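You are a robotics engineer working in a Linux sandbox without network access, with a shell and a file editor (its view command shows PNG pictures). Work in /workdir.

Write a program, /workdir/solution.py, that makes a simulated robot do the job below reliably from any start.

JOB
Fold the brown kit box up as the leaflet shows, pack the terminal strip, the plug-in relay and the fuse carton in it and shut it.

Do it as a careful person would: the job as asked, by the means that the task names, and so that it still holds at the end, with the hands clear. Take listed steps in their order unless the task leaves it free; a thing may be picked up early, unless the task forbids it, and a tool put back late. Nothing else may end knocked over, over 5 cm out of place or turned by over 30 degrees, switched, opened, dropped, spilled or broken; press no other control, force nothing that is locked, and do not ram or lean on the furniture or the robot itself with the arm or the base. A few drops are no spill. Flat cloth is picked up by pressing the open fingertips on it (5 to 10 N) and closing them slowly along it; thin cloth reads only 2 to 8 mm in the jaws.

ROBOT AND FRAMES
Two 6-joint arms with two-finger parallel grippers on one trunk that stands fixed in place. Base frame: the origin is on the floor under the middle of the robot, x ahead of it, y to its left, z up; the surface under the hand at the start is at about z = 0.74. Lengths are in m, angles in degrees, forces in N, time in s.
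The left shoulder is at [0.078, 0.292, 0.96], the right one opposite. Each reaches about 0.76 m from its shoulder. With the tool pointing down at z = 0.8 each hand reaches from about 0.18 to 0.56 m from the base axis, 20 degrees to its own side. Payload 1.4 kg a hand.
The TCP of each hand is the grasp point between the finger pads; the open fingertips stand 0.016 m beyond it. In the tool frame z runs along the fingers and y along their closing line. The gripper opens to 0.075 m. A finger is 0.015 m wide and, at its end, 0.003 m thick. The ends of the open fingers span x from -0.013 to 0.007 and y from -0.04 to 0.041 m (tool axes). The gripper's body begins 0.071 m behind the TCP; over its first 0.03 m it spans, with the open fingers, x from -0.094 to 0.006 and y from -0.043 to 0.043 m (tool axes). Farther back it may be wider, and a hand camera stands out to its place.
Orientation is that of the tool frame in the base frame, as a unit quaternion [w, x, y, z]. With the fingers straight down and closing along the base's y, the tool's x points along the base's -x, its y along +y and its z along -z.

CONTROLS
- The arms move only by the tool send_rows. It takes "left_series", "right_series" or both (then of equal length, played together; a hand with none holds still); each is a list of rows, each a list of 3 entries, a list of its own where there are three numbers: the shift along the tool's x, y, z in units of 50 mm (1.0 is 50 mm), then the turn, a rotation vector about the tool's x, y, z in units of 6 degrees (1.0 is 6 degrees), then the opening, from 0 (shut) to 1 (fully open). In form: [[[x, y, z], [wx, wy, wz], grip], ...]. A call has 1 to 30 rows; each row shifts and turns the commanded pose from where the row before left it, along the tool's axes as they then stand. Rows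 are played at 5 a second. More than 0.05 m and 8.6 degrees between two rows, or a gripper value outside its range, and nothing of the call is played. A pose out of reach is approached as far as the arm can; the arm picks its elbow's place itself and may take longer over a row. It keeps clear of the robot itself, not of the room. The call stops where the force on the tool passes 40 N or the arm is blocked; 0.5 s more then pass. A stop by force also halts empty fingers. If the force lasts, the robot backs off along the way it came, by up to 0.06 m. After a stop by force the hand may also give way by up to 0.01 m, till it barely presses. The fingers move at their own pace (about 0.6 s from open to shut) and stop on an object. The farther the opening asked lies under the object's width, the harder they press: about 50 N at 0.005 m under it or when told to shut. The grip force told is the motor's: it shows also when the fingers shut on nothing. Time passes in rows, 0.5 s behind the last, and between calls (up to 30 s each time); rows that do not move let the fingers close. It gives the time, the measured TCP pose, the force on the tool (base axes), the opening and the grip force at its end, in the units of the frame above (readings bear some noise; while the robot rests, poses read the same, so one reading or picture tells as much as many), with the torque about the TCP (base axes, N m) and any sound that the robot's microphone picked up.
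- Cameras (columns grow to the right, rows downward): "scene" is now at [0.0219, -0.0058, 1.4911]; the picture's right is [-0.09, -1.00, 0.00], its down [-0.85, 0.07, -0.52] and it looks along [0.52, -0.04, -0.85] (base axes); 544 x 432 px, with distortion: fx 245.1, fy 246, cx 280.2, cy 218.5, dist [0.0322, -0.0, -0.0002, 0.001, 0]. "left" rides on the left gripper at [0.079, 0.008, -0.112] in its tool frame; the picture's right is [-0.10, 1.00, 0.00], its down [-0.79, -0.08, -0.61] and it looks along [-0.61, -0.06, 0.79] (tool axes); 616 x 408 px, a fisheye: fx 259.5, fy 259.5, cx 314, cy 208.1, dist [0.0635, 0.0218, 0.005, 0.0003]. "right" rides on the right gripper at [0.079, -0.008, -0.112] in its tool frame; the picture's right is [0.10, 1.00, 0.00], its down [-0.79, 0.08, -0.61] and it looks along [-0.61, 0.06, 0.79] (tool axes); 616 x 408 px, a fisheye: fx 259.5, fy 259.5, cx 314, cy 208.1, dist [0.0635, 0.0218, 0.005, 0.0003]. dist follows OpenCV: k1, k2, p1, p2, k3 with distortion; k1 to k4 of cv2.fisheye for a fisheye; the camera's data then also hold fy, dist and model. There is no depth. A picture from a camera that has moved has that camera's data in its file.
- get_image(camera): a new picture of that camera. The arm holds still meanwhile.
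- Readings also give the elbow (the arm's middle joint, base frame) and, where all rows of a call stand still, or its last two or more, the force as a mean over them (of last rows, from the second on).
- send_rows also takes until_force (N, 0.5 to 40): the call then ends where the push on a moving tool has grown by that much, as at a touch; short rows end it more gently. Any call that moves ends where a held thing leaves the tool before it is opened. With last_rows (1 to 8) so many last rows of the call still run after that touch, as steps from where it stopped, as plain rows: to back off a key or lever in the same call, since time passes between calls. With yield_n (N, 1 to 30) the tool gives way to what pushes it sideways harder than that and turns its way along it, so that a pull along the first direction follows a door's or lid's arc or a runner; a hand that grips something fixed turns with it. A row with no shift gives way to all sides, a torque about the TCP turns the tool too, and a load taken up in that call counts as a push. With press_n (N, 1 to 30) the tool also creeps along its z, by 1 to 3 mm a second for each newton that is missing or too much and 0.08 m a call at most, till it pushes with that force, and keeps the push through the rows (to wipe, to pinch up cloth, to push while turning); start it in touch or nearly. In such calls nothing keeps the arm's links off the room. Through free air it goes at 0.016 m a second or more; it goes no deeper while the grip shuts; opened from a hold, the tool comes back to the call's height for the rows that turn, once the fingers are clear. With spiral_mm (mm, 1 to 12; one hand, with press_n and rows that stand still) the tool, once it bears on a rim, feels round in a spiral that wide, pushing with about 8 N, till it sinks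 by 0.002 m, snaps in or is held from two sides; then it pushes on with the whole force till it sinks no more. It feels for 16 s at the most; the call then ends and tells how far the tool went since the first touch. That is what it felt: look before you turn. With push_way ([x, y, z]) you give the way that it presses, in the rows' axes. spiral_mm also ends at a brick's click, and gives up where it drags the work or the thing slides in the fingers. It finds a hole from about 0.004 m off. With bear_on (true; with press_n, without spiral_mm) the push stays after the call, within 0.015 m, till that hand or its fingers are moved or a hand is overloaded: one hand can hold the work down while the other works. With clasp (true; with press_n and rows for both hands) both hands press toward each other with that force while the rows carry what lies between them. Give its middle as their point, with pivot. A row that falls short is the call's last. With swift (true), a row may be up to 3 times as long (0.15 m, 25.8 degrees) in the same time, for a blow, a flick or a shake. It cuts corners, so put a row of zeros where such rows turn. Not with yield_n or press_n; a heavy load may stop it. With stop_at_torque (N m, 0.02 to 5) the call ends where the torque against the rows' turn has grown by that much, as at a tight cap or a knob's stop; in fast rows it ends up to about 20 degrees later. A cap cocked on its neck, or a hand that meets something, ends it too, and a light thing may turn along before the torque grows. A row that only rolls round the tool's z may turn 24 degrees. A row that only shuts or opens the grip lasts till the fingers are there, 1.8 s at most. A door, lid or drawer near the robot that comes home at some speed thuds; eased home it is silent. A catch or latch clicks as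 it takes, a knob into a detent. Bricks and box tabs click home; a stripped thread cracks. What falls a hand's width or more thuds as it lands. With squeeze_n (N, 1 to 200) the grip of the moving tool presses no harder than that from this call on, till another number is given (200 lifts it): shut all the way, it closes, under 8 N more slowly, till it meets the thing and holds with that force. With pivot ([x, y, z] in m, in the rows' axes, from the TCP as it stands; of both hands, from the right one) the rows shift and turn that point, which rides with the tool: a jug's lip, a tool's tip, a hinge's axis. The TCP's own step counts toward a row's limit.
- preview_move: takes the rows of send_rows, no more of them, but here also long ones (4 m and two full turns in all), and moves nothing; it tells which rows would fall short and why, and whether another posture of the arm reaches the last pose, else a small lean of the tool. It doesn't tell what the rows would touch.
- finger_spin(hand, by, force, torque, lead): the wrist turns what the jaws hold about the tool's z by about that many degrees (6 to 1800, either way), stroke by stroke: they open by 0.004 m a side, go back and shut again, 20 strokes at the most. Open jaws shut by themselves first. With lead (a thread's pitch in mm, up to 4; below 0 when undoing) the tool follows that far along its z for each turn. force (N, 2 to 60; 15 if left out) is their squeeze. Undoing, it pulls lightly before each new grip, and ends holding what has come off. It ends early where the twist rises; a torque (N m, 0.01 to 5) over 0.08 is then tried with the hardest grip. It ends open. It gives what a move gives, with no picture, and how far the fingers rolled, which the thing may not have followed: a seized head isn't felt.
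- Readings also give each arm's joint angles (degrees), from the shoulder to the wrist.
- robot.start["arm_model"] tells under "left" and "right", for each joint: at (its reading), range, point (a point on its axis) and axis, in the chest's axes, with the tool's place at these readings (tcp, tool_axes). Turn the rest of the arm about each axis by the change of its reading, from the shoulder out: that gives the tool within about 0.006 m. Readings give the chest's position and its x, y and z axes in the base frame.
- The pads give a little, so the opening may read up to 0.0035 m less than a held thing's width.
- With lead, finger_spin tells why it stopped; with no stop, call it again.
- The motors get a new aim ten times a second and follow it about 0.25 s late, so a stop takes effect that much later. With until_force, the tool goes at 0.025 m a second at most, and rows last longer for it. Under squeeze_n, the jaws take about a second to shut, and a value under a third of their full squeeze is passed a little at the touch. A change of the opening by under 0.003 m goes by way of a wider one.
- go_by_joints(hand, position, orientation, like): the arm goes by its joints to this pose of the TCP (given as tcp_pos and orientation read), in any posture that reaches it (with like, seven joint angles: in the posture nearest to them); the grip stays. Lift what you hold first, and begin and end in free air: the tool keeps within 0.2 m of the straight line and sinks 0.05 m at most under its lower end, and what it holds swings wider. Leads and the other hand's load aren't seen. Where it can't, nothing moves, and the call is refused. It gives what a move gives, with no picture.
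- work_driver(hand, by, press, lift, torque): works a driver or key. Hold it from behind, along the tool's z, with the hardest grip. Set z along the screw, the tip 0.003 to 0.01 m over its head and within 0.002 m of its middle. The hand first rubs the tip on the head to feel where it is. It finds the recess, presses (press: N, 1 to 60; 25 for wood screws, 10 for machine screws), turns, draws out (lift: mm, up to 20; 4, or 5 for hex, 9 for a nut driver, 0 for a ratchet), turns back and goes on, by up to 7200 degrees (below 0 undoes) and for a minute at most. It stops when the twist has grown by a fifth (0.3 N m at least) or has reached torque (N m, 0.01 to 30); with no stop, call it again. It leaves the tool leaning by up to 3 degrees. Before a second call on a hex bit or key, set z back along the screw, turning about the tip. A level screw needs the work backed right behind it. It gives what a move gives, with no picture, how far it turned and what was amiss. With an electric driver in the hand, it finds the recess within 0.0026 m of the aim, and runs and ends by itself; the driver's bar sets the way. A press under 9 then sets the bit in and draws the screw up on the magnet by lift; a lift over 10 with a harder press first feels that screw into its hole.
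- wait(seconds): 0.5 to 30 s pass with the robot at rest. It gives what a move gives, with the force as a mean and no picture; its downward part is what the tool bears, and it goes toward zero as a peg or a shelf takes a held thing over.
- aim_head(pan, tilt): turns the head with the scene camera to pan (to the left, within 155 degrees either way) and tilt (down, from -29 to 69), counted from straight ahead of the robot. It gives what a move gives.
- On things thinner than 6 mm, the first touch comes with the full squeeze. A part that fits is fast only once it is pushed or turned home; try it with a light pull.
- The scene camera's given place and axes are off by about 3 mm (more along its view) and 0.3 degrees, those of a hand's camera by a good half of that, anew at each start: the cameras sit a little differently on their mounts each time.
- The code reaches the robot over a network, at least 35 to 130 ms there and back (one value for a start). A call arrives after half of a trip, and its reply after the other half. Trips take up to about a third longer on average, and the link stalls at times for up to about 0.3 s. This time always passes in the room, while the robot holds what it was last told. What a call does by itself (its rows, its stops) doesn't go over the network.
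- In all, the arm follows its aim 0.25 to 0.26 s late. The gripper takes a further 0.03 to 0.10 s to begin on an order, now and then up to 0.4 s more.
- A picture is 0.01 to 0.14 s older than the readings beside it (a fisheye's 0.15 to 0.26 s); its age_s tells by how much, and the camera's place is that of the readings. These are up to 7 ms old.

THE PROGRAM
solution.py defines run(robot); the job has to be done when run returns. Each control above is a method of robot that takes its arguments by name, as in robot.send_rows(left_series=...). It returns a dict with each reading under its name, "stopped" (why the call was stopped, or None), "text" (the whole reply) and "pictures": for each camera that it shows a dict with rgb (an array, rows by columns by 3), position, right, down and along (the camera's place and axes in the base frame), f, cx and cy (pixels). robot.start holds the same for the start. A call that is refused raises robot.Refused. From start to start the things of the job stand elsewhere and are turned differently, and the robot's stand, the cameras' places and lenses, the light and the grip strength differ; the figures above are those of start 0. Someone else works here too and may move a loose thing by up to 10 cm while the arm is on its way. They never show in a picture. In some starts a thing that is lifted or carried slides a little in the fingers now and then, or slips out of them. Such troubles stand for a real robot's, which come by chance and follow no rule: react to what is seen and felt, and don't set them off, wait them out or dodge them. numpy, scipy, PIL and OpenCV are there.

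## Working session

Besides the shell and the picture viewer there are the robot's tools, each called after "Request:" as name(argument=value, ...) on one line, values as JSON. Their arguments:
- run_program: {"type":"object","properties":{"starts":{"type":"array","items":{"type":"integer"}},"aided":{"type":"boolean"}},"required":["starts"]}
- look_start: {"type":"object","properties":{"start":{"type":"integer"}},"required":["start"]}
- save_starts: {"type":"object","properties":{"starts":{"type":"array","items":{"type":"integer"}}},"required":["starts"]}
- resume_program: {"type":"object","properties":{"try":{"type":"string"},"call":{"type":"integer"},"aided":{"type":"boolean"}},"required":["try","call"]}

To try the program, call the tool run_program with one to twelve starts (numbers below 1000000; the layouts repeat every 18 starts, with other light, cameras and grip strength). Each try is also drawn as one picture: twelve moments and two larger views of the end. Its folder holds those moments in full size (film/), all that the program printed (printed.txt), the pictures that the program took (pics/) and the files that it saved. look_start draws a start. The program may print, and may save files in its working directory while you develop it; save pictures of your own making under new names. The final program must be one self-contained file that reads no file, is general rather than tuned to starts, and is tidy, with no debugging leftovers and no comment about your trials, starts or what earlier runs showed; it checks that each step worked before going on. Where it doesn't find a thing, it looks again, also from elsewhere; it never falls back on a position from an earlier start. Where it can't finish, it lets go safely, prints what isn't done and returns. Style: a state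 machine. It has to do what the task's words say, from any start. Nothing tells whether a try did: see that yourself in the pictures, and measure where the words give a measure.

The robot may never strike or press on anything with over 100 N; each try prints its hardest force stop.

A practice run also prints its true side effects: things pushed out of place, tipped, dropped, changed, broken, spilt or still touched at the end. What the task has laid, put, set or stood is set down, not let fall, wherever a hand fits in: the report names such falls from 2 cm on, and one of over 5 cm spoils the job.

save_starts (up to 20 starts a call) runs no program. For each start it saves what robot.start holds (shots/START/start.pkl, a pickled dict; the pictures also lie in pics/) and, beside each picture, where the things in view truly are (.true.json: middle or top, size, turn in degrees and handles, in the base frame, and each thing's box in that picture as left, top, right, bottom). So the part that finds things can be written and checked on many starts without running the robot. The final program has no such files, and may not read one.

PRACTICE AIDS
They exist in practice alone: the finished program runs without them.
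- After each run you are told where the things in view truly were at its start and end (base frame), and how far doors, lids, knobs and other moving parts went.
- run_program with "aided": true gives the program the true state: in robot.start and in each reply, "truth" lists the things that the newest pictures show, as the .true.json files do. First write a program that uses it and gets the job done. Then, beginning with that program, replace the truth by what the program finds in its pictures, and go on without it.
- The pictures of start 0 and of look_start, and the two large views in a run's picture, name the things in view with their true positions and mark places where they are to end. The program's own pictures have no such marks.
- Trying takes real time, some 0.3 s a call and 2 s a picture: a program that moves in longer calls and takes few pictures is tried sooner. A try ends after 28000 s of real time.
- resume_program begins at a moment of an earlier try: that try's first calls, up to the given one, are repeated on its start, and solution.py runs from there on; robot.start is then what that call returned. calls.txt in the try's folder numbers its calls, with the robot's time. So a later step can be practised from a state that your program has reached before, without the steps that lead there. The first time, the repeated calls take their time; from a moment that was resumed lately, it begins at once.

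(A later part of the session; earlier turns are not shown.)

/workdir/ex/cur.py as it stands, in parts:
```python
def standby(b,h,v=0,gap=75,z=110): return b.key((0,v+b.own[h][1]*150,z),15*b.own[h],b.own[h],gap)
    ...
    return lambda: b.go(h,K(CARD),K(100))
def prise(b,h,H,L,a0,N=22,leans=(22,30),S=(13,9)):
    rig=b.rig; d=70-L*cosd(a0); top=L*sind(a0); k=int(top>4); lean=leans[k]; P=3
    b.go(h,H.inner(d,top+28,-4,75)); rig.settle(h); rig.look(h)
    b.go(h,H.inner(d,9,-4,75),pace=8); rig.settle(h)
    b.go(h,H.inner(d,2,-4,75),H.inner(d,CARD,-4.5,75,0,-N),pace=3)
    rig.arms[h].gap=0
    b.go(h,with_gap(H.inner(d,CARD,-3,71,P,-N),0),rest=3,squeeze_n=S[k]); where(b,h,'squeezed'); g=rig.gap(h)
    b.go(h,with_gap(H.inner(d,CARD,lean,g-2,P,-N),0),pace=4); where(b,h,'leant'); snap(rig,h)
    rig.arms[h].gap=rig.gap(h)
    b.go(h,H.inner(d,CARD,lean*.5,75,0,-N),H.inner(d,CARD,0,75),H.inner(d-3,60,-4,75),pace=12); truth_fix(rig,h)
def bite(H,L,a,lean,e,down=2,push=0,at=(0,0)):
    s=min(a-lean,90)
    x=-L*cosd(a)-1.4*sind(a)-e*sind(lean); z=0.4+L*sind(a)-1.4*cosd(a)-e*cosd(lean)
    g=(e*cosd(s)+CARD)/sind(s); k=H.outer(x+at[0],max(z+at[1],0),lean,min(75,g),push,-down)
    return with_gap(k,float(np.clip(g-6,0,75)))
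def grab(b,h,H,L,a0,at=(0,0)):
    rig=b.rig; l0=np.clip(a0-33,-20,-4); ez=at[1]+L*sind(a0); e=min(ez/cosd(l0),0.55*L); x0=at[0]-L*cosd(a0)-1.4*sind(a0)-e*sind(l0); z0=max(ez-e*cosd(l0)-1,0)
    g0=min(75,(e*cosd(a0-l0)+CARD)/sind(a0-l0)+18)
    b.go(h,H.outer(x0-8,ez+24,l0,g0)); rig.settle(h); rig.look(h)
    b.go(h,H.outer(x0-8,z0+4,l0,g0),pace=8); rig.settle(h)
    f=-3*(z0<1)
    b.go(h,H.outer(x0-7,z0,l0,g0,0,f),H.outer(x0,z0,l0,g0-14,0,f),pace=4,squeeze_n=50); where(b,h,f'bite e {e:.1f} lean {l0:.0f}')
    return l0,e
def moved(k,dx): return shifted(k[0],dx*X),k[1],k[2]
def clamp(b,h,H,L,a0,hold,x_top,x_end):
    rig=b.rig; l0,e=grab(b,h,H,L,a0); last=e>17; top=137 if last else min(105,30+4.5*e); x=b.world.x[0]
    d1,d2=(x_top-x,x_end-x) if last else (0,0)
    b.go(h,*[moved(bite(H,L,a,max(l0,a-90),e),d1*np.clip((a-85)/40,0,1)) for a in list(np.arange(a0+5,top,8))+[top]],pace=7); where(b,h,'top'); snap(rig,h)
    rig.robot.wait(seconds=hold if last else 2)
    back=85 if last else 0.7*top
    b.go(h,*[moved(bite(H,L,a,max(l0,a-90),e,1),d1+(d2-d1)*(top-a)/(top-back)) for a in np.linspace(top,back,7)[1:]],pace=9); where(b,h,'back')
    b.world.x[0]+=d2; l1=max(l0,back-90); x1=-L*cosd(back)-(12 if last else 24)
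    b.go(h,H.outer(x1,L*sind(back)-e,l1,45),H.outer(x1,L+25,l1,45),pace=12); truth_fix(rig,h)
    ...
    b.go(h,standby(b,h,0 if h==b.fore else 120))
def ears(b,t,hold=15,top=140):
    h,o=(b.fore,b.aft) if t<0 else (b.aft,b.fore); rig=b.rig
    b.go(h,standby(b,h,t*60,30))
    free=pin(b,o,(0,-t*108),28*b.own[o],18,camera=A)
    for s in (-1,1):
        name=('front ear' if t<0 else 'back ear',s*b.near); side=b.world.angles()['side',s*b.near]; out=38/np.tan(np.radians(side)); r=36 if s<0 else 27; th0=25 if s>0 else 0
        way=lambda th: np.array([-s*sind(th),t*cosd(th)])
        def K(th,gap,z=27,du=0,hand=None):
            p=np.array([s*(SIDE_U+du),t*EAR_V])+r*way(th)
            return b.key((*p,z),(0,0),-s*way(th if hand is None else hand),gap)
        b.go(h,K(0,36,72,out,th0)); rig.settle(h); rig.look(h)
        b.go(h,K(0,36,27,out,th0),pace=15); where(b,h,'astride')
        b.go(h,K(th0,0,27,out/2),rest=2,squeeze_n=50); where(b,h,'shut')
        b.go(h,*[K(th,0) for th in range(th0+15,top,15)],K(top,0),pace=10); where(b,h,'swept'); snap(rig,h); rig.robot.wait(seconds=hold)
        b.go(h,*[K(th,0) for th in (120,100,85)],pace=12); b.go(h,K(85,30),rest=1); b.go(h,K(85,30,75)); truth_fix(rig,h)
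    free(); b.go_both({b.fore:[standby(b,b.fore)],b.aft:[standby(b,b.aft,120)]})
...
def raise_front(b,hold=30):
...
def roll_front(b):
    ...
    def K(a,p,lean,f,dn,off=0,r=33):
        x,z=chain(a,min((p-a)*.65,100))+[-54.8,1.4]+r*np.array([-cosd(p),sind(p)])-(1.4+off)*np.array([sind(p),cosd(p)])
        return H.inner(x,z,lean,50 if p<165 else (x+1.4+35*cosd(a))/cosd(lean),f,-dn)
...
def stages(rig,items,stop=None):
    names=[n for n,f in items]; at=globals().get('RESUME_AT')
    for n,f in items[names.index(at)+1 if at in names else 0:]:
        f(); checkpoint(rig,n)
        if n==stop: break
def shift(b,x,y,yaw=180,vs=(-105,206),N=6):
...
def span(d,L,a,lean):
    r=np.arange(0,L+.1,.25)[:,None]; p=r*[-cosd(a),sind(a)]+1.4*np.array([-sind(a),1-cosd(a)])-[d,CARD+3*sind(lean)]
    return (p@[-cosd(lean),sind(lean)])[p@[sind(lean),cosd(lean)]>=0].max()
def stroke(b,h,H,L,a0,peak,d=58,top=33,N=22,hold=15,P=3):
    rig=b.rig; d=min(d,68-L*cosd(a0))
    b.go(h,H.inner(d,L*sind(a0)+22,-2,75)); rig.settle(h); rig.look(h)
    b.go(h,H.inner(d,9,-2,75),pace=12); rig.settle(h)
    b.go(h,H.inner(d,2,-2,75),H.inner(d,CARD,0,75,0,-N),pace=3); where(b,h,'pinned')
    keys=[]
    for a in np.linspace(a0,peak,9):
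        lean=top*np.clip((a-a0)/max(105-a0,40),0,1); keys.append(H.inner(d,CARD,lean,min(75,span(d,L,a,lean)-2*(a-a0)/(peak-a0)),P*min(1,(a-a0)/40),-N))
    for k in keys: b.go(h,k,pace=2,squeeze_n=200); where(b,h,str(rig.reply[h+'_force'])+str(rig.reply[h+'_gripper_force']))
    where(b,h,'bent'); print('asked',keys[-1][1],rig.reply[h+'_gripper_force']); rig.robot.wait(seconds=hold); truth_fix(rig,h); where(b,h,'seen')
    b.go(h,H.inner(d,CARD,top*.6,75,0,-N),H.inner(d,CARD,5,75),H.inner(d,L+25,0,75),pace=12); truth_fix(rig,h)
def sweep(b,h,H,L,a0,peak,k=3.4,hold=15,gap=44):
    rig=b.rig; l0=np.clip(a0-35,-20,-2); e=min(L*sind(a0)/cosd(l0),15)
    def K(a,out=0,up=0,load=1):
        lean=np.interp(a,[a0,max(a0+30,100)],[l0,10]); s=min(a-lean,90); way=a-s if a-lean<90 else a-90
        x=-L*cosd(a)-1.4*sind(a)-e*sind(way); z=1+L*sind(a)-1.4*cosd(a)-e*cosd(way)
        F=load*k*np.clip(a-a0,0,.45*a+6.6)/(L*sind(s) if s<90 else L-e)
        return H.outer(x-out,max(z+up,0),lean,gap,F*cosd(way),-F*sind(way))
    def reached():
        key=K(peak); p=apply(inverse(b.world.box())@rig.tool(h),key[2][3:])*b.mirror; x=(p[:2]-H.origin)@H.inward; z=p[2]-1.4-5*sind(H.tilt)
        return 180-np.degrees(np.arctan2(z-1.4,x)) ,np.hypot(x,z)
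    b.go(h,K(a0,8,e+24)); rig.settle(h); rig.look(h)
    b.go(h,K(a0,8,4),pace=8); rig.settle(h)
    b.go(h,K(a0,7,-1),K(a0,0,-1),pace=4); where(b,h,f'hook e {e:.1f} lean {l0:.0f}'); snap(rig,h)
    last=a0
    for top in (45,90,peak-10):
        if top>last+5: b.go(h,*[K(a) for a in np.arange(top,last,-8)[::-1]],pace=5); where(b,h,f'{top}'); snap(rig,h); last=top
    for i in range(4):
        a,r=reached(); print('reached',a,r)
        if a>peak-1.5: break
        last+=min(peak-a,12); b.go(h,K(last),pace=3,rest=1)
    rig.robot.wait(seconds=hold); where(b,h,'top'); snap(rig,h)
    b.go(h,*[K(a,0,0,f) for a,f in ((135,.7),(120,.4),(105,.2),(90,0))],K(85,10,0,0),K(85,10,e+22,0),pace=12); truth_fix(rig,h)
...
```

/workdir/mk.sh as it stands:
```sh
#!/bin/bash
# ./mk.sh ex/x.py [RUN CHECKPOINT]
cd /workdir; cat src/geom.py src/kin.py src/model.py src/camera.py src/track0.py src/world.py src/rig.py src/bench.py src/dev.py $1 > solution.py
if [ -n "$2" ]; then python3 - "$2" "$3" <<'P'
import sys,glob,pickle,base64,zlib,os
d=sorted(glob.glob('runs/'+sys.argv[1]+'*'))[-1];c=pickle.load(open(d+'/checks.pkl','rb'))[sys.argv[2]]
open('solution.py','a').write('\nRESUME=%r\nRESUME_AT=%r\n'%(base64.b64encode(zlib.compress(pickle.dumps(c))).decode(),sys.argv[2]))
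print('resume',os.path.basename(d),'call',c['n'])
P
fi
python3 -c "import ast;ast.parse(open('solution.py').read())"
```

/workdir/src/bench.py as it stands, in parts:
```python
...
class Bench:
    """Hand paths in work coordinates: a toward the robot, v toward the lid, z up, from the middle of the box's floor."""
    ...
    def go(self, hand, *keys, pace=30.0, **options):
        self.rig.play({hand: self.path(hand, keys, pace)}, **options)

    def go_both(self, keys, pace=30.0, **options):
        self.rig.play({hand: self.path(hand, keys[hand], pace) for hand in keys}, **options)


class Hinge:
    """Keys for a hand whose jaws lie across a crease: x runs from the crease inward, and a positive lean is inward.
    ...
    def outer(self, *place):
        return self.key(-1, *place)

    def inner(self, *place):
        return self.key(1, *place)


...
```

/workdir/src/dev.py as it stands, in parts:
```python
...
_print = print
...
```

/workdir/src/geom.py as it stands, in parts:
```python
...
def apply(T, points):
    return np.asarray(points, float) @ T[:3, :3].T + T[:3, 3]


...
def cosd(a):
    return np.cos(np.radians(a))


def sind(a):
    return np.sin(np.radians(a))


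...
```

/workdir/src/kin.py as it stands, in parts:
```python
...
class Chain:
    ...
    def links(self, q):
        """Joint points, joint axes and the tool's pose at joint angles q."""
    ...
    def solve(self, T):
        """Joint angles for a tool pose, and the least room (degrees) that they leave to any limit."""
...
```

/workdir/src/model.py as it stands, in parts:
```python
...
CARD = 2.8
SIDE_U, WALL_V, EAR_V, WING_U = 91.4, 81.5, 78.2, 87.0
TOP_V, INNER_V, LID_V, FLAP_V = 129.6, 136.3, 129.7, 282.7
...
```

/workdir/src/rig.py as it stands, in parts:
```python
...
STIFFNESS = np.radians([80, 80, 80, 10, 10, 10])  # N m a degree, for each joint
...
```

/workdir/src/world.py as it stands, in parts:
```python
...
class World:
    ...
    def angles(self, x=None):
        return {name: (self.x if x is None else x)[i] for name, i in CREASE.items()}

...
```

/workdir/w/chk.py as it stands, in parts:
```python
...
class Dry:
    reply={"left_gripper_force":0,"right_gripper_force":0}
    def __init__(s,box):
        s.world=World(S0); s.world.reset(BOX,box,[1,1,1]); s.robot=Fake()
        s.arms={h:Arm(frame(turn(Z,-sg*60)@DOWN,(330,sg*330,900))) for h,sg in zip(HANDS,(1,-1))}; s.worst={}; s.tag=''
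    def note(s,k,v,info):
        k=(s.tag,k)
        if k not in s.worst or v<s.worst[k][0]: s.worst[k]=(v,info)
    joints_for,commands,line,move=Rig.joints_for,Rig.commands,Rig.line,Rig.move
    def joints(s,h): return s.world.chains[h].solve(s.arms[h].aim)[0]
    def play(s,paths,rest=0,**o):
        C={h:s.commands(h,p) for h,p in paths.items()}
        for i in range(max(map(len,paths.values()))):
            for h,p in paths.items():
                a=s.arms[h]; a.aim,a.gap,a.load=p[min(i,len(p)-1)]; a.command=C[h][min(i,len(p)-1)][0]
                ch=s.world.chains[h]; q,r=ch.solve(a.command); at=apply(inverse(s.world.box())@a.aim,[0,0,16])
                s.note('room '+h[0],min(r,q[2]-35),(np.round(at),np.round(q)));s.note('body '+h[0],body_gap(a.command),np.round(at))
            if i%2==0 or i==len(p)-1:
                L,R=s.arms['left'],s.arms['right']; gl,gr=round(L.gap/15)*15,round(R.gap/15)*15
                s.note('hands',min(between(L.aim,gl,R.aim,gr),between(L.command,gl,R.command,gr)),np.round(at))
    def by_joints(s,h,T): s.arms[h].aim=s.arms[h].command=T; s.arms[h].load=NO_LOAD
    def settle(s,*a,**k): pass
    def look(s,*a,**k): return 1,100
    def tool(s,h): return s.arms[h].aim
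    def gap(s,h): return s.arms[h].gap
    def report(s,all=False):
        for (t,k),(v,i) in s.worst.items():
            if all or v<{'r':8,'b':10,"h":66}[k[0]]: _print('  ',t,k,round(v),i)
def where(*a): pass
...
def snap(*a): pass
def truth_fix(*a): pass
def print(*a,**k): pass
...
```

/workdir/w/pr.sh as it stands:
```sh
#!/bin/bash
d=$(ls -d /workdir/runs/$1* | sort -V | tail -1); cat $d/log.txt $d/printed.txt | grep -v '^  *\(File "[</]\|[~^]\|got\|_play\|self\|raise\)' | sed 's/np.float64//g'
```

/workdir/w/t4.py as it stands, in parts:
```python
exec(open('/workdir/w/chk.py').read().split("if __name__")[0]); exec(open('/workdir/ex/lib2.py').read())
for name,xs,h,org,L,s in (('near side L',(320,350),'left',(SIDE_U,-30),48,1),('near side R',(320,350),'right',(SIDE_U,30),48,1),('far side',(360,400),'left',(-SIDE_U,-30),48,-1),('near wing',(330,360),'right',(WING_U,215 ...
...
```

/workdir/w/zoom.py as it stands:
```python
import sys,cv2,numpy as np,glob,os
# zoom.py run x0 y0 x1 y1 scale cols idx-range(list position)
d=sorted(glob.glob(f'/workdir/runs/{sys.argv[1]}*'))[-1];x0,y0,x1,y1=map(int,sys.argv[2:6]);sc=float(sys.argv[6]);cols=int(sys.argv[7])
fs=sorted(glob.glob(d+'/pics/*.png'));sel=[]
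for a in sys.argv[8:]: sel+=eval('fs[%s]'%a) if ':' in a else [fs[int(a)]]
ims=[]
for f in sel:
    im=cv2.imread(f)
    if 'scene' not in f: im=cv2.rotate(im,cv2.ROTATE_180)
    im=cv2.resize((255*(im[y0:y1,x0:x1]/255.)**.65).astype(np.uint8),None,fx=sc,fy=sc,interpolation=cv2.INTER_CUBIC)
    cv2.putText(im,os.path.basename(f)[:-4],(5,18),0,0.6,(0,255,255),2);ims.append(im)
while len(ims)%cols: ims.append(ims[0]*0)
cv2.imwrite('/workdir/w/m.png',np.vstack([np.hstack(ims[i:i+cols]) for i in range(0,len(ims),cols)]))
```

```bash
cd /workdir; cat > /tmp/a.py <<'E'
exec(open('/workdir/w/chk.py').read().split("if __name__")[0])
def cap(b,h,key):
    rig=b.rig; ch=rig.world.chains[h]; pose,gap,load=key; q,room=ch.solve(pose); points,axes,tool=ch.links(q)
    for sc in np.arange(1.5,0,-.025):
        give=np.cross(axes,apply(tool,load[3:])-points)@load[:3]*sc/1000/STIFFNESS; T=ch.links(q+give)[2]
        if np.linalg.norm(T[:3,3]-tool[:3,3])<76: break
    return f'{20*sc:3.0f}/{min(room,ch.solve(T)[1],q[2]-35):3.0f}'
for s,x in ((-1,345),(-1,385),(1,385),(1,405)):
  for h,v,y in (('left',-30,50),('left',30,0),('left',0,150),('right',220,50)):
    b=Bench(Dry((x,y,180)))
    _print(s,x,h,v,y,' | '.join(f't{t}: '+' '.join(cap(b,h,Hinge(b,(s*SIDE_U,v),-s*A,b.own[h],t).inner(55 if l>15 else 22,CARD,l,40,0,-20)) for l in (0,22,33)) for t in (12,0,-12)))
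E
python3 /tmp/a.py
```

```text
-1 345 left -30 50 t12:  25/ 50  16/ 50  14/ 41 | t0:  27/ 39  20/ 61  17/ 52 | t-12:  24/ 26  23/ 58  20/ 55
-1 345 left 30 0 t12:  19/ 25  15/ 63  13/ 65 | t0:  21/ -4  18/ 47  16/ 57 | t-12:  21/-61  19/ 26  17/ 37
-1 345 left 0 150 t12:  29/ 50  17/ 40  14/ 30 | t0:  30/ 46  21/ 47  17/ 38 | t-12:  27/ 37  24/ 58  21/ 49
-1 345 right 220 50 t12:  30/ 48  17/ 37  14/ 27 | t0:  30/ 47  20/ 44  17/ 35 | t-12:  28/ 39  24/ 54  21/ 45
-1 385 left -30 50 t12:  22/ 39  15/ 59  13/ 49 | t0:  23/ 26  18/ 66  15/ 59 | t-12:  21/  6  20/ 55  18/ 56
-1 385 left 30 0 t12:  18/  3  14/ 54  12/ 65 | t0:  20/-47  16/ 38  14/ 50 | t-12:  21/-107  17/ 12  15/ 28
-1 385 left 0 150 t12:  25/ 46  15/ 49  13/ 38 | t0:  26/ 39  18/ 56  15/ 46 | t-12:  23/ 30  21/ 64  18/ 56
-1 385 right 220 50 t12:  26/ 46  15/ 47  13/ 36 | t0:  26/ 41  18/ 53  15/ 43 | t-12:  24/ 32  21/ 62  18/ 53
1 385 left -30 50 t12:  27/ 48  30/ 34  25/ 17 | t0:  30/ 56  30/ 24  22/  7 | t-12:  30/ 43  23/ 13  18/ -4
1 385 left 30 0 t12:  22/ 56  25/ 25  21/  3 | t0:  27/ 42  23/  3  19/-44 | t-12:  25/ 24  20/-46  17/-94
1 385 left 0 150 t12:  30/ 37  30/ 35  26/ 19 | t0:  30/ 46  30/ 29  23/ 13 | t-12:  30/ 52  26/ 22  19/  7
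1 385 right 220 50 t12:  30/ 35  30/ 35  26/ 19 | t0:  30/ 43  30/ 30  23/ 15 | t-12:  30/ 52  27/ 24  20/  9
1 405 left -30 50 t12:  26/ 52  30/ 30  24/ 12 | t0:  30/ 54  28/ 20  21/  2 | t-12:  30/ 41  22/  9  18/-12
1 405 left 30 0 t12:  21/ 54  24/ 20  20/-21 | t0:  25/ 40  22/-21  19/-69 | t-12:  24/ 21  20/-67  17/-118
1 405 left 0 150 t12:  29/ 42  30/ 32  25/ 15 | t0:  30/ 50  30/ 26  22/  9 | t-12:  30/ 50  25/ 18  19/  2
1 405 right 220 50 t12:  29/ 39  30/ 32  25/ 15 | t0:  30/ 47  30/ 27  22/ 11 | t-12:  30/ 52  26/ 20  19/  5
```

```bash
cd /workdir; python3 - <<'E'
s=open('ex/lib2.py').read()
s=s[:s.index('def sweep(')]
i=s.index('def stroke(')
s=s[:i]+'''def stroke(b,h,H,L,a0,peak,top=33,N=21,hold=15,P=0):
    rig=b.rig; d=min(60,68-L*cosd(a0))
    b.go(h,H.inner(d,L*sind(a0)+22,-2,75)); rig.settle(h); rig.look(h)
    b.go(h,H.inner(d,9,-2,75),pace=12); rig.settle(h)
    b.go(h,H.inner(d,2,-2,75),H.inner(d,CARD,-2,75,0,-N),pace=3); where(b,h,'pinned')
    keys=[]
    for a in np.linspace(a0,peak,12):
        lean=-2+(top+2)*np.clip((a-a0)/max(85-a0,40),0,1); keys.append(H.inner(d,CARD,lean,min(75,span(d,L,a,lean)-1.5*(a-a0)/(peak-a0)),P*min(1,(a-a0)/40),-N))
    b.go(h,*keys,pace=1,rest=2,squeeze_n=200)
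    where(b,h,'bent'); print('asked',peak,keys[-1][1],rig.reply[h+'_gripper_force'],rig.reply[h+'_force']); rig.robot.wait(seconds=hold); snap(rig,h)
    b.go(h,H.inner(d,CARD,top*.6,75,0,-N*.6),H.inner(d,CARD,5,75),H.inner(d,L+25,0,75),pace=8); truth_fix(rig,h)
def fold2(b,h,H,L,name,P):
    peak=147
    for i in range(7):
        a=b.world.angles()[name]
        if a>86: break
        if a<24: prise(b,h,H,L,a,leans=(28,38),S=(12,9),P=P)
        elif a<68: stroke(b,h,H,L,a,132,top=36,hold=6,P=P)
        else: stroke(b,h,H,L,a,peak,P=P); peak+=(88-b.world.angles()[name])/.63
'''
s=s.replace("def prise(b,h,H,L,a0,N=22,leans=(22,30),S=(13,9)):","def prise(b,h,H,L,a0,N=21,leans=(22,30),S=(13,9),P=3):").replace("lean=leans[k]; P=3","lean=leans[k]").replace("g-2,P,-N),0),pace=4); where(b,h,'leant')","g-2,P,-N),0),pace=2); where(b,h,'leant '+str(rig.reply[h+'_force']))")
open('ex/lib2.py','w').write(s)
E
cat > ex/e14.py <<'E'
@guarded
def run(rig,w):
    b=Bench(rig); h,o=b.fore,b.aft
    side=lambda s: fold2(b,h,Hinge(b,(s*SIDE_U,-30),-s*A,-V,16 if s>0 else -8),48,('side',s*b.near),3 if s>0 else 0)
    stages(rig,[('at-1',None),('side-1',lambda:side(-1)),('at1',lambda:shift(b,392,50)),('side1',lambda:side(1))])
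E
cat > /tmp/d.py <<'E'
exec(open('/workdir/ex/lib2.py').read())
def run(rig,w):
    b=Bench(rig); h,o=b.fore,b.aft
    b.go_both({h:[standby(b,h)],o:[standby(b,o,120)]})
    s=1 if w.x[0]>370 else -1; H=Hinge(b,(s*SIDE_U,-30),-s*A,-V,16 if s>0 else -8); P=3*(s>0)
    for a in (0,11): rig.tag=f'p{a}'; prise(b,h,H,48,a,leans=(28,38),P=P)
    for a,p,t in ((30,132,36),(75,148,33)): rig.tag=f's{a}'; stroke(b,h,H,48,a,p,t,P=P)
E
sed -i 's/reply={"left_gripper_force":0,/reply={"left_force":0,"right_force":0,"left_gripper_force":0,/' w/chk.py
python3 w/chk.py /tmp/d.py "[(352,50,180),(385,50,180),(400,50,180)]";cat ex/lib2.py ex/e14.py > ex/cur.py; ./mk.sh ex/cur.py 037 at-1
```

```text
(352, 50, 180)
   p0 room l 5 (array([-110.,  -30.,   58.]), array([ 35.,  68.,  40.,  81.,  94., -56.]))
   p11 room l 6 (array([-109.,  -30.,   58.]), array([ 35.,  67.,  41.,  80.,  94., -55.]))
(385, 50, 180)
   p0 body l 3 [107. -30.   1.]
   p11 body l 4 [106. -30.   1.]
(400, 50, 180)
resume 037_start1 call 43
```

Request:
resume_program(try="037_start1", call=43, aided=true)

```text
start 1: the program ran to its end; ended at 255 s after 133 calls; force stops 0; side effects: none; picture: runs/046_start1/film.png
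truly, at the start (base frame, m): brown kit box middle [0.376, 0.073, 0.741], turned -179.0 degrees; terminal strip middle [0.473, 0.29, 0.75], turned 171.0 degrees; brown kit box inside top [0.376, 0.071, 0.743], turned -179.0 degrees; plug-in relay middle [0.428, 0.355, 0.75], turned -50.0 degrees; fuse carton middle [0.4, -0.413, 0.75], turned -79.0 degrees; brown kit box right back ear middle [0.263, -0.035, 0.741], turned to 0.0 degrees (shut 90.0, open 0.0); brown kit box right lid wing middle [0.275, -0.139, 0.741], turned to 0.0 degrees (shut 90.0, open 0.0); brown kit box back wall middle [0.378, -0.033, 0.741], turned to -0.0 degrees (shut 90.0, open 0.0); brown kit box lid middle [0.38, -0.134, 0.741], turned to 0.0 degrees (shut 90.0, open 0.0); brown kit box right side middle [0.26, 0.07, 0.741], turned to 0.0 degrees (shut 90.0, open 0.0); brown kit box lid flap middle [0.382, -0.23, 0.741], turned to 0.0 degrees (shut 90.0, open 0.0); brown kit box left lid wing middle [0.486, -0.134, 0.741], turned to 0.0 degrees (shut 90.0, open 0.0); brown kit box left back ear middle [0.493, -0.03, 0.741], turned to 0.0 degrees (shut 90.0, open 0.0); brown kit box right front ear middle [0.258, 0.178, 0.741], turned to -0.0 degrees (shut 90.0, open 0.0); brown kit box left side middle [0.491, 0.075, 0.741], turned to 0.0 degrees (shut 90.0, open 0.0); brown kit box front wall middle [0.373, 0.178, 0.741], turned to -0.0 degrees (shut 90.0, open 0.0)
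truly, at the end (base frame, m): brown kit box middle [0.258, 0.014, 0.742], turned -167.0 degrees; terminal strip middle [0.473, 0.29, 0.75], turned 171.0 degrees; brown kit box inside top [0.259, 0.013, 0.743], turned -167.0 degrees; fuse carton middle [0.4, -0.413, 0.75], turned -79.0 degrees; brown kit box lid middle [0.303, -0.187, 0.741], turned to 0.0 degrees (shut 90.0, open 0.0); brown kit box front wall middle [0.235, 0.118, 0.742], turned to 0.6 degrees (shut 90.0, open 0.0); brown kit box wall top middle [0.229, 0.144, 0.742], turned to 0.1 degrees (shut 90.0, open 0.0); brown kit box inner wall middle [0.223, 0.171, 0.742], turned to -0.0 degrees (shut 90.0, open 0.0); brown kit box lid flap middle [0.324, -0.281, 0.742], turned to 0.1 degrees (shut 90.0, open 0.0); brown kit box left lid wing middle [0.407, -0.167, 0.742], turned to 0.7 degrees (shut 90.0, open 0.0); brown kit box back wall middle [0.281, -0.089, 0.742], turned to -0.0 degrees (shut 90.0, open 0.0); brown kit box right lid wing middle [0.201, -0.213, 0.742], turned to 0.2 degrees (shut 90.0, open 0.0); brown kit box left front ear middle [0.343, 0.143, 0.756], turned to 0.1 degrees (shut 90.0, open 0.0); brown kit box right front ear middle [0.122, 0.094, 0.742], turned to 0.1 degrees (shut 90.0, open 0.0); brown kit box left back ear middle [0.389, -0.064, 0.756], turned to 0.0 degrees (shut 90.0, open 0.0); brown kit box left side middle [0.366, 0.039, 0.756], turned to 37.2 degrees (shut 90.0, open 0.0)
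truly, parts that move: brown kit box right back ear turns from 90 (shut) to 0 (open) degrees: 0 at the start, 0 to 0 on the way, 0 at the end; brown kit box right lid wing turns from 90 (shut) to 0 (open) degrees: 0 at the start, 0 to 0.2 on the way, 0.2 at the end; brown kit box back wall turns from 90 (shut) to 0 (open) degrees: -0 at the start, -0 to 0.1 on the way, -0 at the end; brown kit box lid turns from 90 (shut) to 0 (open) degrees: 0 at the start, -0.1 to 0 on the way, 0 at the end; brown kit box right side turns from 90 (shut) to 0 (open) degrees: 0 at the start, 0 to 0 on the way, 0 at the end; brown kit box lid flap turns from 90 (shut) to 0 (open) degrees: 0 at the start, 0 to 0.1 on the way, 0.1 at the end; brown kit box left lid wing turns from 90 (shut) to 0 (open) degrees: 0 at the start, 0 to 0.7 on the way, 0.7 at the end; brown kit box left back ear turns from 90 (shut) to 0 (open) degrees: 0 at the start, 0 to 0 on the way, 0 at the end
```

```bash
cd /workdir; w/pr.sh | cut -c1-170
```

```text
#55 squeezed left tip [-73.1 -27.2   2.2] off [-3.7  2.8 -1.4] gap 61.0 q [ 36  67  54  64  93 -53]
#56 leant [2.7, -1.4, 14.0] left tip [-73.3 -23.9   1.1] off [-3.9  6.1 -3.7] gap 45.1 q [ 43  45 101  16 112 -47]
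#57  left truth ([0.353, 0.051, 0.741], 180.0, 0) {'s-': 11.4}
#59  left truth ([0.351, 0.051, 0.741], 180.0, 0) {'s-': 11.4}
#73 squeezed left tip [-73.4 -24.4   2.4] off [-4.9  5.6 -1.3] gap 60.2 q [ 35  66  55  62  92 -53]
#74 leant [4.1, -0.5, 10.5] left tip [-75.1 -20.3   0.9] off [-6.6  9.7 -4.3] gap 43.4 q [ 46  42 110   1 118 -46]
#75  left truth ([0.344, 0.049, 0.741], -179.0, 0) {'s-': 51.4}
#77  left truth ([0.342, 0.049, 0.741], -179.0, 0) {'s-': 19.6}
#89 squeezed left tip [-69.1 -27.3   2.5] off [-2.5  2.7 -1.1] gap 63.8 q [ 36  64  60  61  93 -50]
#90 leant [5.6, -2.8, 9.5] left tip [-72.3 -22.3  -0.4] off [-5.6  7.7 -5.6] gap 42.3 q [ 47  42 110   3 120 -43]
#91  left truth ([0.335, 0.048, 0.741], -178.0, 0) {'s-': 59.0}
#93  left truth ([0.332, 0.047, 0.741], -178.0, 0) {'s-': 28.1}
#107 pinned left tip [-66.1 -28.2   3.4] off [-0.4  1.8 -0.2] gap 74.8 q [ 37  61  65  59  93 -49]
#109 bent left tip [-72.4 -21.4   3. ] off [-6.7  8.6 -2.1] gap 15.4 q [ 50  42 112   5 120 -38]
asked 132 16.935720707203796 0.0 [2.2, -0.6, 17.3]
#111  left truth ([0.32, 0.042, 0.741], -176.0, 0) {'s-': 30.1}
#113  left truth ([0.319, 0.042, 0.741], -176.0, 0) {'s-': 28.6}
#124 pinned left tip [-65.8 -29.1   3.4] off [-0.3  0.9 -0.2] gap 74.5 q [ 38  59  70  57  93 -46]
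   !! call 125 stopped stopped in row 26 (left hand): the held thing left the tool; the commanded pose is now the measured one
#126 bent left tip [-72.3 -22.8   2.8] off [-6.7  7.2 -2.4] gap 16.2 q [ 52  42 112   8 121 -34]
asked 132 17.096523495825757 0.0 [4.4, 0.4, 18.3]
#128  left truth ([0.308, 0.037, 0.741], -175.0, 0) {'s-': 33.1}
#130  left truth ([0.306, 0.037, 0.742], -174.0, 0) {'s-': 32.9}
#145 pinned left tip [-63.6 -27.5   3. ] off [ 0.1  2.5 -0.6] gap 75.0 q [ 40  57  74  54  92 -43]
#147 bent left tip [-69.9 -21.   20.2] off [-6.2  9.  15.1] gap 21.0 q [ 55  40 112  12 125 -29]
asked 132 18.45555400705205 23.0 [-0.7, 1.9, 26.8]
#149  left truth ([0.29, 0.029, 0.741], -173.0, 0) {'s-': 82.6}
#151  left truth ([0.281, 0.027, 0.741], -172.0, 0) {'s-': 46.9}
#166 pinned left tip [-56.7 -26.6   3.6] off [-0.5  3.4 -0. ] gap 74.8 q [ 43  53  81  51  91 -37]
   !! call 167 stopped stopped in row 26 (left hand): the held thing left the tool; the commanded pose is now the measured one
#168 bent left tip [-62.3 -17.4   3.7] off [-6.1 12.6 -1.4] gap 23.2 q [ 59  41 112  15 124 -20]
asked 132 24.083415093698505 0.0 [3.5, 0.1, 20.1]
#170  left truth ([0.26, 0.015, 0.742], -168.0, 0) {'front': 0.7, 's-': 36.3, 'w-': 0.7}
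#172  left truth ([0.258, 0.014, 0.742], -167.0, 0) {'s-': 37.2, 'w-': 0.7}
== checkpoint side-1 at call 174
   !! call 176 left hand out of reach, approached as far as the arm can row 3 (row 3: the arm would meet the robot's body; short by 0.008 m and 0.0 degrees)
bda>
    stages(rig,[('at-1',None),('side-1',lambda:side(-1)),('at1',lambda:shift(b,392,50)),('side1',lambda:side(1))])
  File "solution.py", line 980, in shift
    B=w.box(); b.go_both(G(B,90)); b.go_both(G(B,10)); b.go_both({h:G(B,2)[h]+G(blend(B,goal,.03),CARD,N)[h] for h in HANDS},pace=4)
  File "solution.py", line 685, in go_both
  File "solution.py", line 778, in _logged
  File "solution.py", line 600, in play
<run_path>.Hindered: a pose is out of reach
```

```bash
cd /workdir; python3 - <<'E'
s=open('ex/lib2.py').read()
s=s[:s.index('def fold2(')]
i,j=s.index('def clamp('),s.index('def ears(')
s=s[:i]+'''def clamp(b,h,H,L,a0,peak,hold,station=None):
    rig=b.rig; l0,e=grab(b,h,H,L,a0); top=peak if e>19 else min(peak,110,30+4.5*e)
    d=station-b.world.x[0] if station and top>120 else 0
    b.go(h,*[moved(bite(H,L,a,max(l0,a-90),e),d*np.clip((a-85)/40,0,1)) for a in list(np.arange(a0+5,top,8))+[top]],pace=6,rest=1); where(b,h,f'top {top:.0f}')
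    rig.robot.wait(seconds=hold if top>120 else 3); snap(rig,h)
    back=0.63*top
    b.go(h,*[moved(bite(H,L,a,max(l0,a-90),e,1),d) for a in np.linspace(top,back,7)[1:]],pace=9); where(b,h,'back')
    b.world.x[0]+=d; l1=max(l0,back-90); x1=-(L-e)*cosd(back)-12-e*max(cosd(back),0)
    b.go(h,H.outer(x1,L*sind(back)-e,l1,45),H.outer(x1,L+25,l1,45),pace=12); truth_fix(rig,h)
def fold(b,h,origin,s,L,name,goal,least):
    near=s>0; peak=(goal+5.4)/.63; Hh=lambda t:Hinge(b,origin,-s*A,b.own[h],t)
    for i in range(9):
        a=b.world.angles()[name]
        if a>least: break
        if L*sind(a)<14: prise(b,h,Hh(14 if near else -6),L,a,leans=(26,30),S=(12,8),P=3*near); continue
        if near and a>62: stroke(b,h,Hh(16),L,a,peak+2.5,P=3)
        else: clamp(b,h,Hh(20),L,a,122 if near else peak,15,None if near else 400)
        if b.world.angles()[name]>78: peak+=(goal-b.world.angles()[name])/.63
    b.go(h,standby(b,h,0 if h==b.fore else 120))
'''+s[j:]
s=s.replace("""        b.go(h,K(0,36,72,out,th0)); rig.settle(h); rig.look(h)
        b.go(h,K(0,36,27,out,th0),pace=15); where(b,h,'astride')""","""        e0=b.world.angles()[name]
        b.go(h,K(e0,36,72,out,th0)); rig.settle(h); rig.look(h)
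        b.go(h,K(e0,36,27,out,th0),pace=15); where(b,h,'astride')""")
open('ex/lib2.py','w').write(s)
E
cat > ex/e14.py <<'E'
@guarded
def run(rig,w):
    b=Bench(rig); h,o=b.fore,b.aft
    side=lambda s: fold(b,h,(s*SIDE_U,-30),s,48,('side',s*b.near),88.5,86.4)
    def front():
        for i in range(3):
            an=w.angles(); a=an['top']+an['inner']+an['front']
            if a>11: break
            prise(b,h,Hinge(b,(18,-INNER_V+3),V,A,0),49.2,a,leans=(38,42),S=(10,8))
    stages(rig,[('at-1',None),('side-1',lambda:side(-1)),('side1',lambda:side(1)),('mid',lambda:shift(b,380,50,vs=(-30,206))),('fears',lambda:ears(b,-1)),('bears',lambda:ears(b,1)),('fprise',front),('fraise',lambda:raise_front(b)),('froll',lambda:roll_front(b))])
E
cat > /tmp/d.py <<'E'
exec(open('/workdir/ex/lib2.py').read())
def run(rig,w):
    b=Bench(rig); h,o=b.fore,b.aft
    b.go_both({h:[standby(b,h)],o:[standby(b,o,120)]})
    s=1 if w.x[0]>370 else -1; H=Hinge(b,(s*SIDE_U,-30),-s*A,-V,20)
    for a in (18,55,83): rig.tag=f'c{a}'; clamp(b,h,H,48,a,122 if s>0 else 152,1,None if s>0 else 400)
E
python3 w/chk.py /tmp/d.py "[(345,50,180),(400,50,180)]";cat ex/lib2.py ex/e14.py > ex/cur.py; ./mk.sh ex/cur.py 037 at-1
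```

```text
(345, 50, 180)
(400, 50, 180)
resume 037_start1 call 43
```

Request:
resume_program(try="037_start1", call=43, aided=true)

```text
start 1: the program ran to its end; ended at 526 s after 255 calls; force stops 0; side effects: none; picture: runs/047_start1/film.png
truly, at the start (base frame, m): brown kit box middle [0.376, 0.073, 0.741], turned -179.0 degrees; terminal strip middle [0.473, 0.29, 0.75], turned 171.0 degrees; brown kit box inside top [0.376, 0.071, 0.743], turned -179.0 degrees; plug-in relay middle [0.428, 0.355, 0.75], turned -50.0 degrees; fuse carton middle [0.4, -0.413, 0.75], turned -79.0 degrees; brown kit box right back ear middle [0.263, -0.035, 0.741], turned to 0.0 degrees (shut 90.0, open 0.0); brown kit box right lid wing middle [0.275, -0.139, 0.741], turned to 0.0 degrees (shut 90.0, open 0.0); brown kit box back wall middle [0.378, -0.033, 0.741], turned to -0.0 degrees (shut 90.0, open 0.0); brown kit box lid middle [0.38, -0.134, 0.741], turned to 0.0 degrees (shut 90.0, open 0.0); brown kit box right side middle [0.26, 0.07, 0.741], turned to 0.0 degrees (shut 90.0, open 0.0); brown kit box lid flap middle [0.382, -0.23, 0.741], turned to 0.0 degrees (shut 90.0, open 0.0); brown kit box left lid wing middle [0.486, -0.134, 0.741], turned to 0.0 degrees (shut 90.0, open 0.0); brown kit box left back ear middle [0.493, -0.03, 0.741], turned to 0.0 degrees (shut 90.0, open 0.0); brown kit box right front ear middle [0.258, 0.178, 0.741], turned to -0.0 degrees (shut 90.0, open 0.0); brown kit box left side middle [0.491, 0.075, 0.741], turned to 0.0 degrees (shut 90.0, open 0.0); brown kit box front wall middle [0.373, 0.178, 0.741], turned to -0.0 degrees (shut 90.0, open 0.0)
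truly, at the end (base frame, m): brown kit box middle [0.375, 0.052, 0.741], turned 177.0 degrees; terminal strip middle [0.473, 0.29, 0.75], turned 171.0 degrees; brown kit box inside top [0.375, 0.05, 0.743], turned 177.0 degrees; plug-in relay middle [0.428, 0.355, 0.75], turned -50.0 degrees; fuse carton middle [0.4, -0.413, 0.75], turned -79.0 degrees; brown kit box inner wall middle [0.379, 0.139, 0.793], turned to 62.0 degrees (shut 90.0, open 0.0); brown kit box wall top middle [0.38, 0.162, 0.783], turned to 49.8 degrees (shut 90.0, open 0.0); brown kit box front wall middle [0.38, 0.148, 0.761], turned to 52.3 degrees (shut 90.0, open 0.0); brown kit box right front ear middle [0.316, 0.135, 0.767], turned to 85.6 degrees (shut 90.0, open 0.0); brown kit box right back ear middle [0.306, -0.026, 0.767], turned to 83.7 degrees (shut 90.0, open 0.0); brown kit box left front ear middle [0.442, 0.129, 0.766], turned to 86.2 degrees (shut 90.0, open 0.0); brown kit box back wall middle [0.371, -0.054, 0.742], turned to 0.1 degrees (shut 90.0, open 0.0); brown kit box left back ear middle [0.437, -0.035, 0.766], turned to 77.7 degrees (shut 90.0, open 0.0); brown kit box right side middle [0.283, 0.056, 0.766], turned to 87.7 degrees (shut 90.0, open 0.0); brown kit box left side middle [0.467, 0.048, 0.766], turned to 88.4 degrees (shut 90.0, open 0.0); brown kit box lid middle [0.366, -0.154, 0.742], turned to -0.1 degrees (shut 90.0, open 0.0)
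truly, parts that move: brown kit box right back ear turns from 90 (shut) to 0 (open) degrees: 0 at the start, -27.9 to 140.7 on the way, 83.7 at the end; brown kit box right lid wing turns from 90 (shut) to 0 (open) degrees: 0 at the start, 0 to 0.2 on the way, 0.2 at the end; brown kit box back wall turns from 90 (shut) to 0 (open) degrees: -0 at the start, -1 to 0.5 on the way, 0.1 at the end; brown kit box lid turns from 90 (shut) to 0 (open) degrees: 0 at the start, -0.3 to 0.1 on the way, -0.1 at the end; brown kit box right side turns from 90 (shut) to 0 (open) degrees: 0 at the start, 0 to 146.4 on the way, 87.7 at the end; brown kit box lid flap turns from 90 (shut) to 0 (open) degrees: 0 at the start, 0 to 0.1 on the way, 0.1 at the end; brown kit box left lid wing turns from 90 (shut) to 0 (open) degrees: 0 at the start, 0 to 0.2 on the way, 0.2 at the end; brown kit box left back ear turns from 90 (shut) to 0 (open) degrees: 0 at the start, -28.1 to 131.2 on the way, 77.7 at the end
```

```bash
cd /workdir; w/pr.sh | cut -c1-190 | grep -v "squeezed\| back \|astride\| shut \|pinned"
```

```text
#54 leant [0.5, -2.3, 14.5] left tip [-71.3 -25.4   1. ] off [-1.9  4.6 -3.6] gap 47.6 q [ 42  44 101  17 108 -48]
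#55  left truth ([0.353, 0.051, 0.741], 180.0, 0) {'s-': 10.6}
#57  left truth ([0.352, 0.051, 0.741], 180.0, 0) {'s-': 10.6}
#66 leant [2.9, -1.0, 14.9] left tip [-71.7 -23.8   3. ] off [-3.2  6.2 -1.8] gap 55.2 q [ 43  43 104  12 111 -48]
#67  left truth ([0.354, 0.051, 0.741], 180.0, 0) {'s-': 54.6}
#69  left truth ([0.354, 0.051, 0.741], 180.0, 0) {'s-': 23.7}
#76 bite e 19.6 lean -9 left tip [-136.9  -29.8    2.9] off [-4.1  0.2  0.7] gap 38.9 q [ 24  58  69  51  66 -62]
#77 top 149 left tip [-114.6  -24.4   21.2] off [0.5 5.4 1.5] gap 3.4 q [ 39  46 139 -68 101 -69]
#79  left truth ([0.401, 0.051, 0.741], 178.0, 0) {'s-': 148.1, 'fe-': -27.8, 'be-': -28.1}
#82  left truth ([0.401, 0.05, 0.741], 179.0, 0) {'s-': 88.5, 'fe-': -13.3, 'be-': -13.5}
== checkpoint side-1 at call 85
#95 leant [-5.2, -0.8, 19.2] left tip [ 74.9 -34.9   1.1] off [ 5.5 -4.9 -4.1] gap 58.5 q [ 35  45  95  53  63 -54]
#96  left truth ([0.401, 0.05, 0.741], 179.0, 0) {'s+': 39.0, 's-': 88.4, 'fe-': -13.3}
#98  left truth ([0.402, 0.05, 0.742], 179.0, 0) {'s+': 14.9, 's-': 88.4}
#112 leant [-5.5, 0.0, 18.5] left tip [ 73.1 -35.4   0.9] off [ 5.3 -5.4 -4.5] gap 55.2 q [ 33  49  90  59  61 -57]
#113  left truth ([0.401, 0.05, 0.741], 179.0, 0) {'s+': 60.3, 's-': 88.4, 'fe-': -13.3}
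#115  left truth ([0.402, 0.05, 0.741], 179.0, 0) {'s+': 26.6, 's-': 88.3}
#123 bite e 21.6 lean -6 left tip [139.3 -32.8   2.9] off [ 6.8 -2.8  0.8] gap 42.3 q [ 43  21 137   3  76 -45]
#124 top 122 left tip [ 78.1 -29.8  26.9] off [-0.5  0.2  0.4] gap 2.5 q [ 29  50  86  61  55 -60]
#126  left truth ([0.409, 0.044, 0.741], 179.0, 0) {'s+': 119.8, 's-': 87.9, 'fe-': -13.2}
#129  left truth ([0.407, 0.048, 0.741], 179.0, 0) {'s+': 70.8, 's-': 87.9}
#140 bent left tip [ 47.7 -35.6   2.7] off [ 8.5 -5.6 -2.9] gap 26.3 q [ 28  62  67  73  59 -61]
asked 151.54761904761907 25.263478558065486 5.9 [-4.0, -1.6, 18.2]
#142  left truth ([0.407, 0.049, 0.741], 179.0, 0) {'s+': 146.4, 'fe+': -27.9, 'be+': -27.9, 's-': 87.8, 'fe-': -13.1}
#144  left truth ([0.408, 0.049, 0.742], 179.0, 0) {'s+': 87.4, 'fe+': -11.6, 'be+': -11.6, 's-': 87.8, 'fe-': -13.1}
== checkpoint side1 at call 147
#154  left truth ([0.385, 0.05, 0.742], 180.0, 0) {'s+': 87.2, 'fe+': -11.6, 's-': 87.8, 'fe-': -13.1}
== checkpoint mid at call 156
#159 pin right tip [  0.4 112.    0.9] off [ 0.4  4.  -3.4] gap 0.0 q [ 23  43 105  19  65  27]
#166 swept left tip [-63.3 -58.6  27.9] off [ 4.9 -7.9  0.9] gap 2.5 q [21 50 78 51 88 67]
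#167  left truth ([0.383, 0.048, 0.741], -179.0, 0) {'be+': -11.6, 's-': 88.1, 'fe-': 130.7, 'be-': -13.4}
#172  left truth ([0.383, 0.048, 0.741], -179.0, 0) {'be+': -11.6, 's-': 86.9, 'fe-': 79.0, 'be-': -13.4}
#182 swept left tip [ 74.1 -53.3  26. ] off [ 0.   4.2 -1. ] gap 2.2 q [ 39  32 112  35  88  -7]
#183  left truth ([0.382, 0.048, 0.741], -179.0, 0) {'s+': 89.1, 'fe+': 139.2, 'be+': -11.6, 'fe-': 79.0, 'be-': -13.3}
#188  left truth ([0.382, 0.048, 0.741], -179.0, 0) {'s+': 87.7, 'fe+': 83.2, 'be+': -11.6, 'be-': -13.3}
== checkpoint fears at call 192
#195 pin left tip [   0.6 -112.1   -0.7] off [ 0.6 -4.1 -4.9] gap 0.0 q [  9  39 113  21  62  13]
#203 swept right tip [-60.4  58.3  26. ] off [ 7.9  7.7 -1. ] gap 2.5 q [33 62 57 62 91 76]
#204  right truth ([0.379, 0.049, 0.741], 179.0, 0) {'s+': 87.6, 'fe+': 83.1, 's-': 85.8, 'fe-': 78.9, 'be-': 129.3}
#209  right truth ([0.378, 0.05, 0.742], 179.0, 0) {'s+': 87.6, 'fe+': 83.1, 's-': 84.3, 'fe-': 78.9, 'be-': 77.9}
#217 swept right tip [77.6 54.6 25.8] off [ 3.6 -2.9 -1.2] gap 2.2 q [52 44 90 45 90  4]
#218  right truth ([0.374, 0.05, 0.741], 178.0, 0) {'s+': 88.6, 'fe+': 83.0, 'be+': 140.4, 's-': 84.3, 'fe-': 78.8, 'be-': 77.8}
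#223  right truth ([0.375, 0.05, 0.742], 178.0, 0) {'s+': 87.9, 'fe+': 83.0, 'be+': 83.9, 's-': 84.3, 'fe-': 78.8, 'be-': 77.8}
== checkpoint bears at call 227
#236 leant [-1.8, 5.0, 20.5] left tip [  22.2 -111.9    0.6] off [ 4.2  0.6 -4.1] gap 58.0 q [ 33  53  88  61 119  39]
#237  left truth ([0.375, 0.053, 0.742], 178.0, 0) {'top': 38.8, 'inner': 13.5, 's+': 87.9, 'fe+': 82.9, 's-': 84.3, 'fe-': 78.8}
#239  left truth ([0.375, 0.052, 0.742], 178.0, 0) {'top': 14.5, 'inner': -1.1, 's+': 87.9, 'fe+': 82.9, 's-': 84.3, 'fe-': 78.8}
== checkpoint fprise at call 241
#250 bite e 13.1 lean -20 left tip [  14.9 -177.9    1.6] off [ 0.9 -1.   0.6] gap 29.1 q [  3  36 115  28  69   3]
#252 front left tip [  15.  -147.1   51.2] off [ 1.   4.1 -0.8] gap 2.5 q [  6  30 112  36  67   6]
#253  left truth ([0.375, 0.052, 0.741], 178.0, 0) {'front': 13.2, 'top': 40.8, 'inner': 13.5, 's+': 87.8, 'fe+': 82.9, 'be+': 83.8, 's-': 84.3, 'fe-': 78.7, 'be-': 77.7}
#255 front left tip [  16.  -101.7   86.2] off [ 2.  -1.3  1.3] gap 2.5 q [ 23  29 101  49  90  23]
#256  left truth ([0.375, 0.052, 0.741], 178.0, 0) {'front': 57.7, 'top': 30.0, 'inner': 6.0, 's+': 85.8, 'fe+': 85.1, 'be+': 83.8, 's-': 81.7, 'fe-': 82.6, 'be-': 77.7}
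#258 front left tip [ 17.9 -60.6  90.7] off [3.9 6.5 3.6] gap 2.5 q [ 36  43  80  68 106  38]
#259  left truth ([0.375, 0.052, 0.741], 178.0, 0) {'front': 90.1, 'top': 22.1, 'inner': 2.1, 's+': 85.2, 'fe+': 90.4, 'be+': 83.8, 's-': 81.7, 'fe-': 91.7, 'be-': 77.7}
#261  left truth ([0.375, 0.052, 0.741], 178.0, 0) {'front': 90.6, 'top': 21.9, 'inner': 2.1, 's+': 85.2, 'fe+': 91.0, 'be+': 83.8, 's-': 81.7, 'fe-': 92.3, 'be-': 77.7}
#267  left truth ([0.375, 0.052, 0.741], 178.0, 0) {'front': 50.5, 'top': 19.6, 'inner': 2.6, 's+': 85.2, 'fe+': 83.3, 'be+': 83.8, 's-': 81.7, 'fe-': 80.5, 'be-': 77.7}
== checkpoint fraise at call 269
#280 roll left tip [ 13.2 -73.8  84.9] off [ 1.2  0.7 -1.2] gap 50.1 q [  6  31 114  30  48   6]
#281  left truth ([0.375, 0.052, 0.741], 178.0, 0) {'front': 86.6, 'top': 24.0, 'inner': 4.1, 's+': 84.1, 'fe+': 89.1, 'be+': 83.7, 's-': 81.1, 'fe-': 88.9, 'be-': 77.7}
#282 roll left tip [ 12.9 -50.3  58.4] off [ 0.9 -1.5  2.8] gap 42.6 q [ 15  32 112  29  63  16]
#283  left truth ([0.375, 0.052, 0.741], 178.0, 0) {'front': 91.2, 'top': 59.7, 'inner': 25.1, 's+': 83.9, 'fe+': 99.6, 'be+': 83.7, 's-': 83.9, 'fe-': 98.7, 'be-': 77.7}
#284 roll left tip [ 14.4 -48.   26.8] off [ 2.4  1.9 -9.1] gap 36.7 q [ 25  37 104  36  84  25]
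#285  left truth ([0.375, 0.052, 0.741], 178.0, 0) {'front': 87.5, 'top': 88.6, 'inner': 47.8, 's+': 88.9, 'fe+': 89.4, 'be+': 83.7, 's-': 88.9, 'fe-': 89.4, 'be-': 77.7}
#286 roll left tip [ 12.8 -57.5  17. ] off [ 0.8  0.5 -3.7] gap 25.8 q [ 27  39 102  37  88  26]
#287  left truth ([0.375, 0.052, 0.741], 178.0, 0) {'front': 88.6, 'top': 96.9, 'inner': 59.1, 's+': 90.0, 'fe+': 89.5, 'be+': 83.7, 's-': 90.0, 'fe-': 89.5, 'be-': 77.7}
#288 roll left tip [ 12.3 -72.6  18.7] off [0.3 0.9 3.3] gap 8.4 q [ 26  38 103  37  88  25]
#289  left truth ([0.375, 0.052, 0.741], 177.0, 0) {'front': 90.0, 'top': 69.4, 'inner': 110.7, 's+': 89.4, 'fe+': 89.6, 'be+': 83.7, 's-': 89.8, 'fe-': 89.6, 'be-': 77.7}
#291  left truth ([0.375, 0.052, 0.741], 177.0, 0) {'front': 90.0, 'top': 69.4, 'inner': 110.7, 's+': 89.4, 'fe+': 89.6, 'be+': 83.7, 's-': 89.8, 'fe-': 89.6, 'be-': 77.7}
#293  left truth ([0.375, 0.052, 0.741], 177.0, 0) {'front': 88.0, 'top': 68.7, 'inner': 90.7, 's+': 89.4, 'fe+': 89.5, 'be+': 83.7, 's-': 89.8, 'fe-': 89.5, 'be-': 77.7}
#296  left truth ([0.375, 0.052, 0.741], 177.0, 0) {'front': 52.3, 'top': 49.8, 'inner': 62.0, 's+': 87.7, 'fe+': 85.6, 'be+': 83.7, 's-': 88.4, 'fe-': 86.2, 'be-': 77.7}
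== checkpoint froll at call 298
```

```bash
cd /workdir; ls runs/047*/pics/*.png | xargs -n1 basename | tail -9| tr '\n' ' '; python3 w/zoom.py 047 150 90 470 330 1.6 3 -8:-2
```

```text
323_left.png 326_left.png 328_left.png 330_left.png 332_left.png 334_left.png 336_left.png 339_left.png 341_left.png 
```

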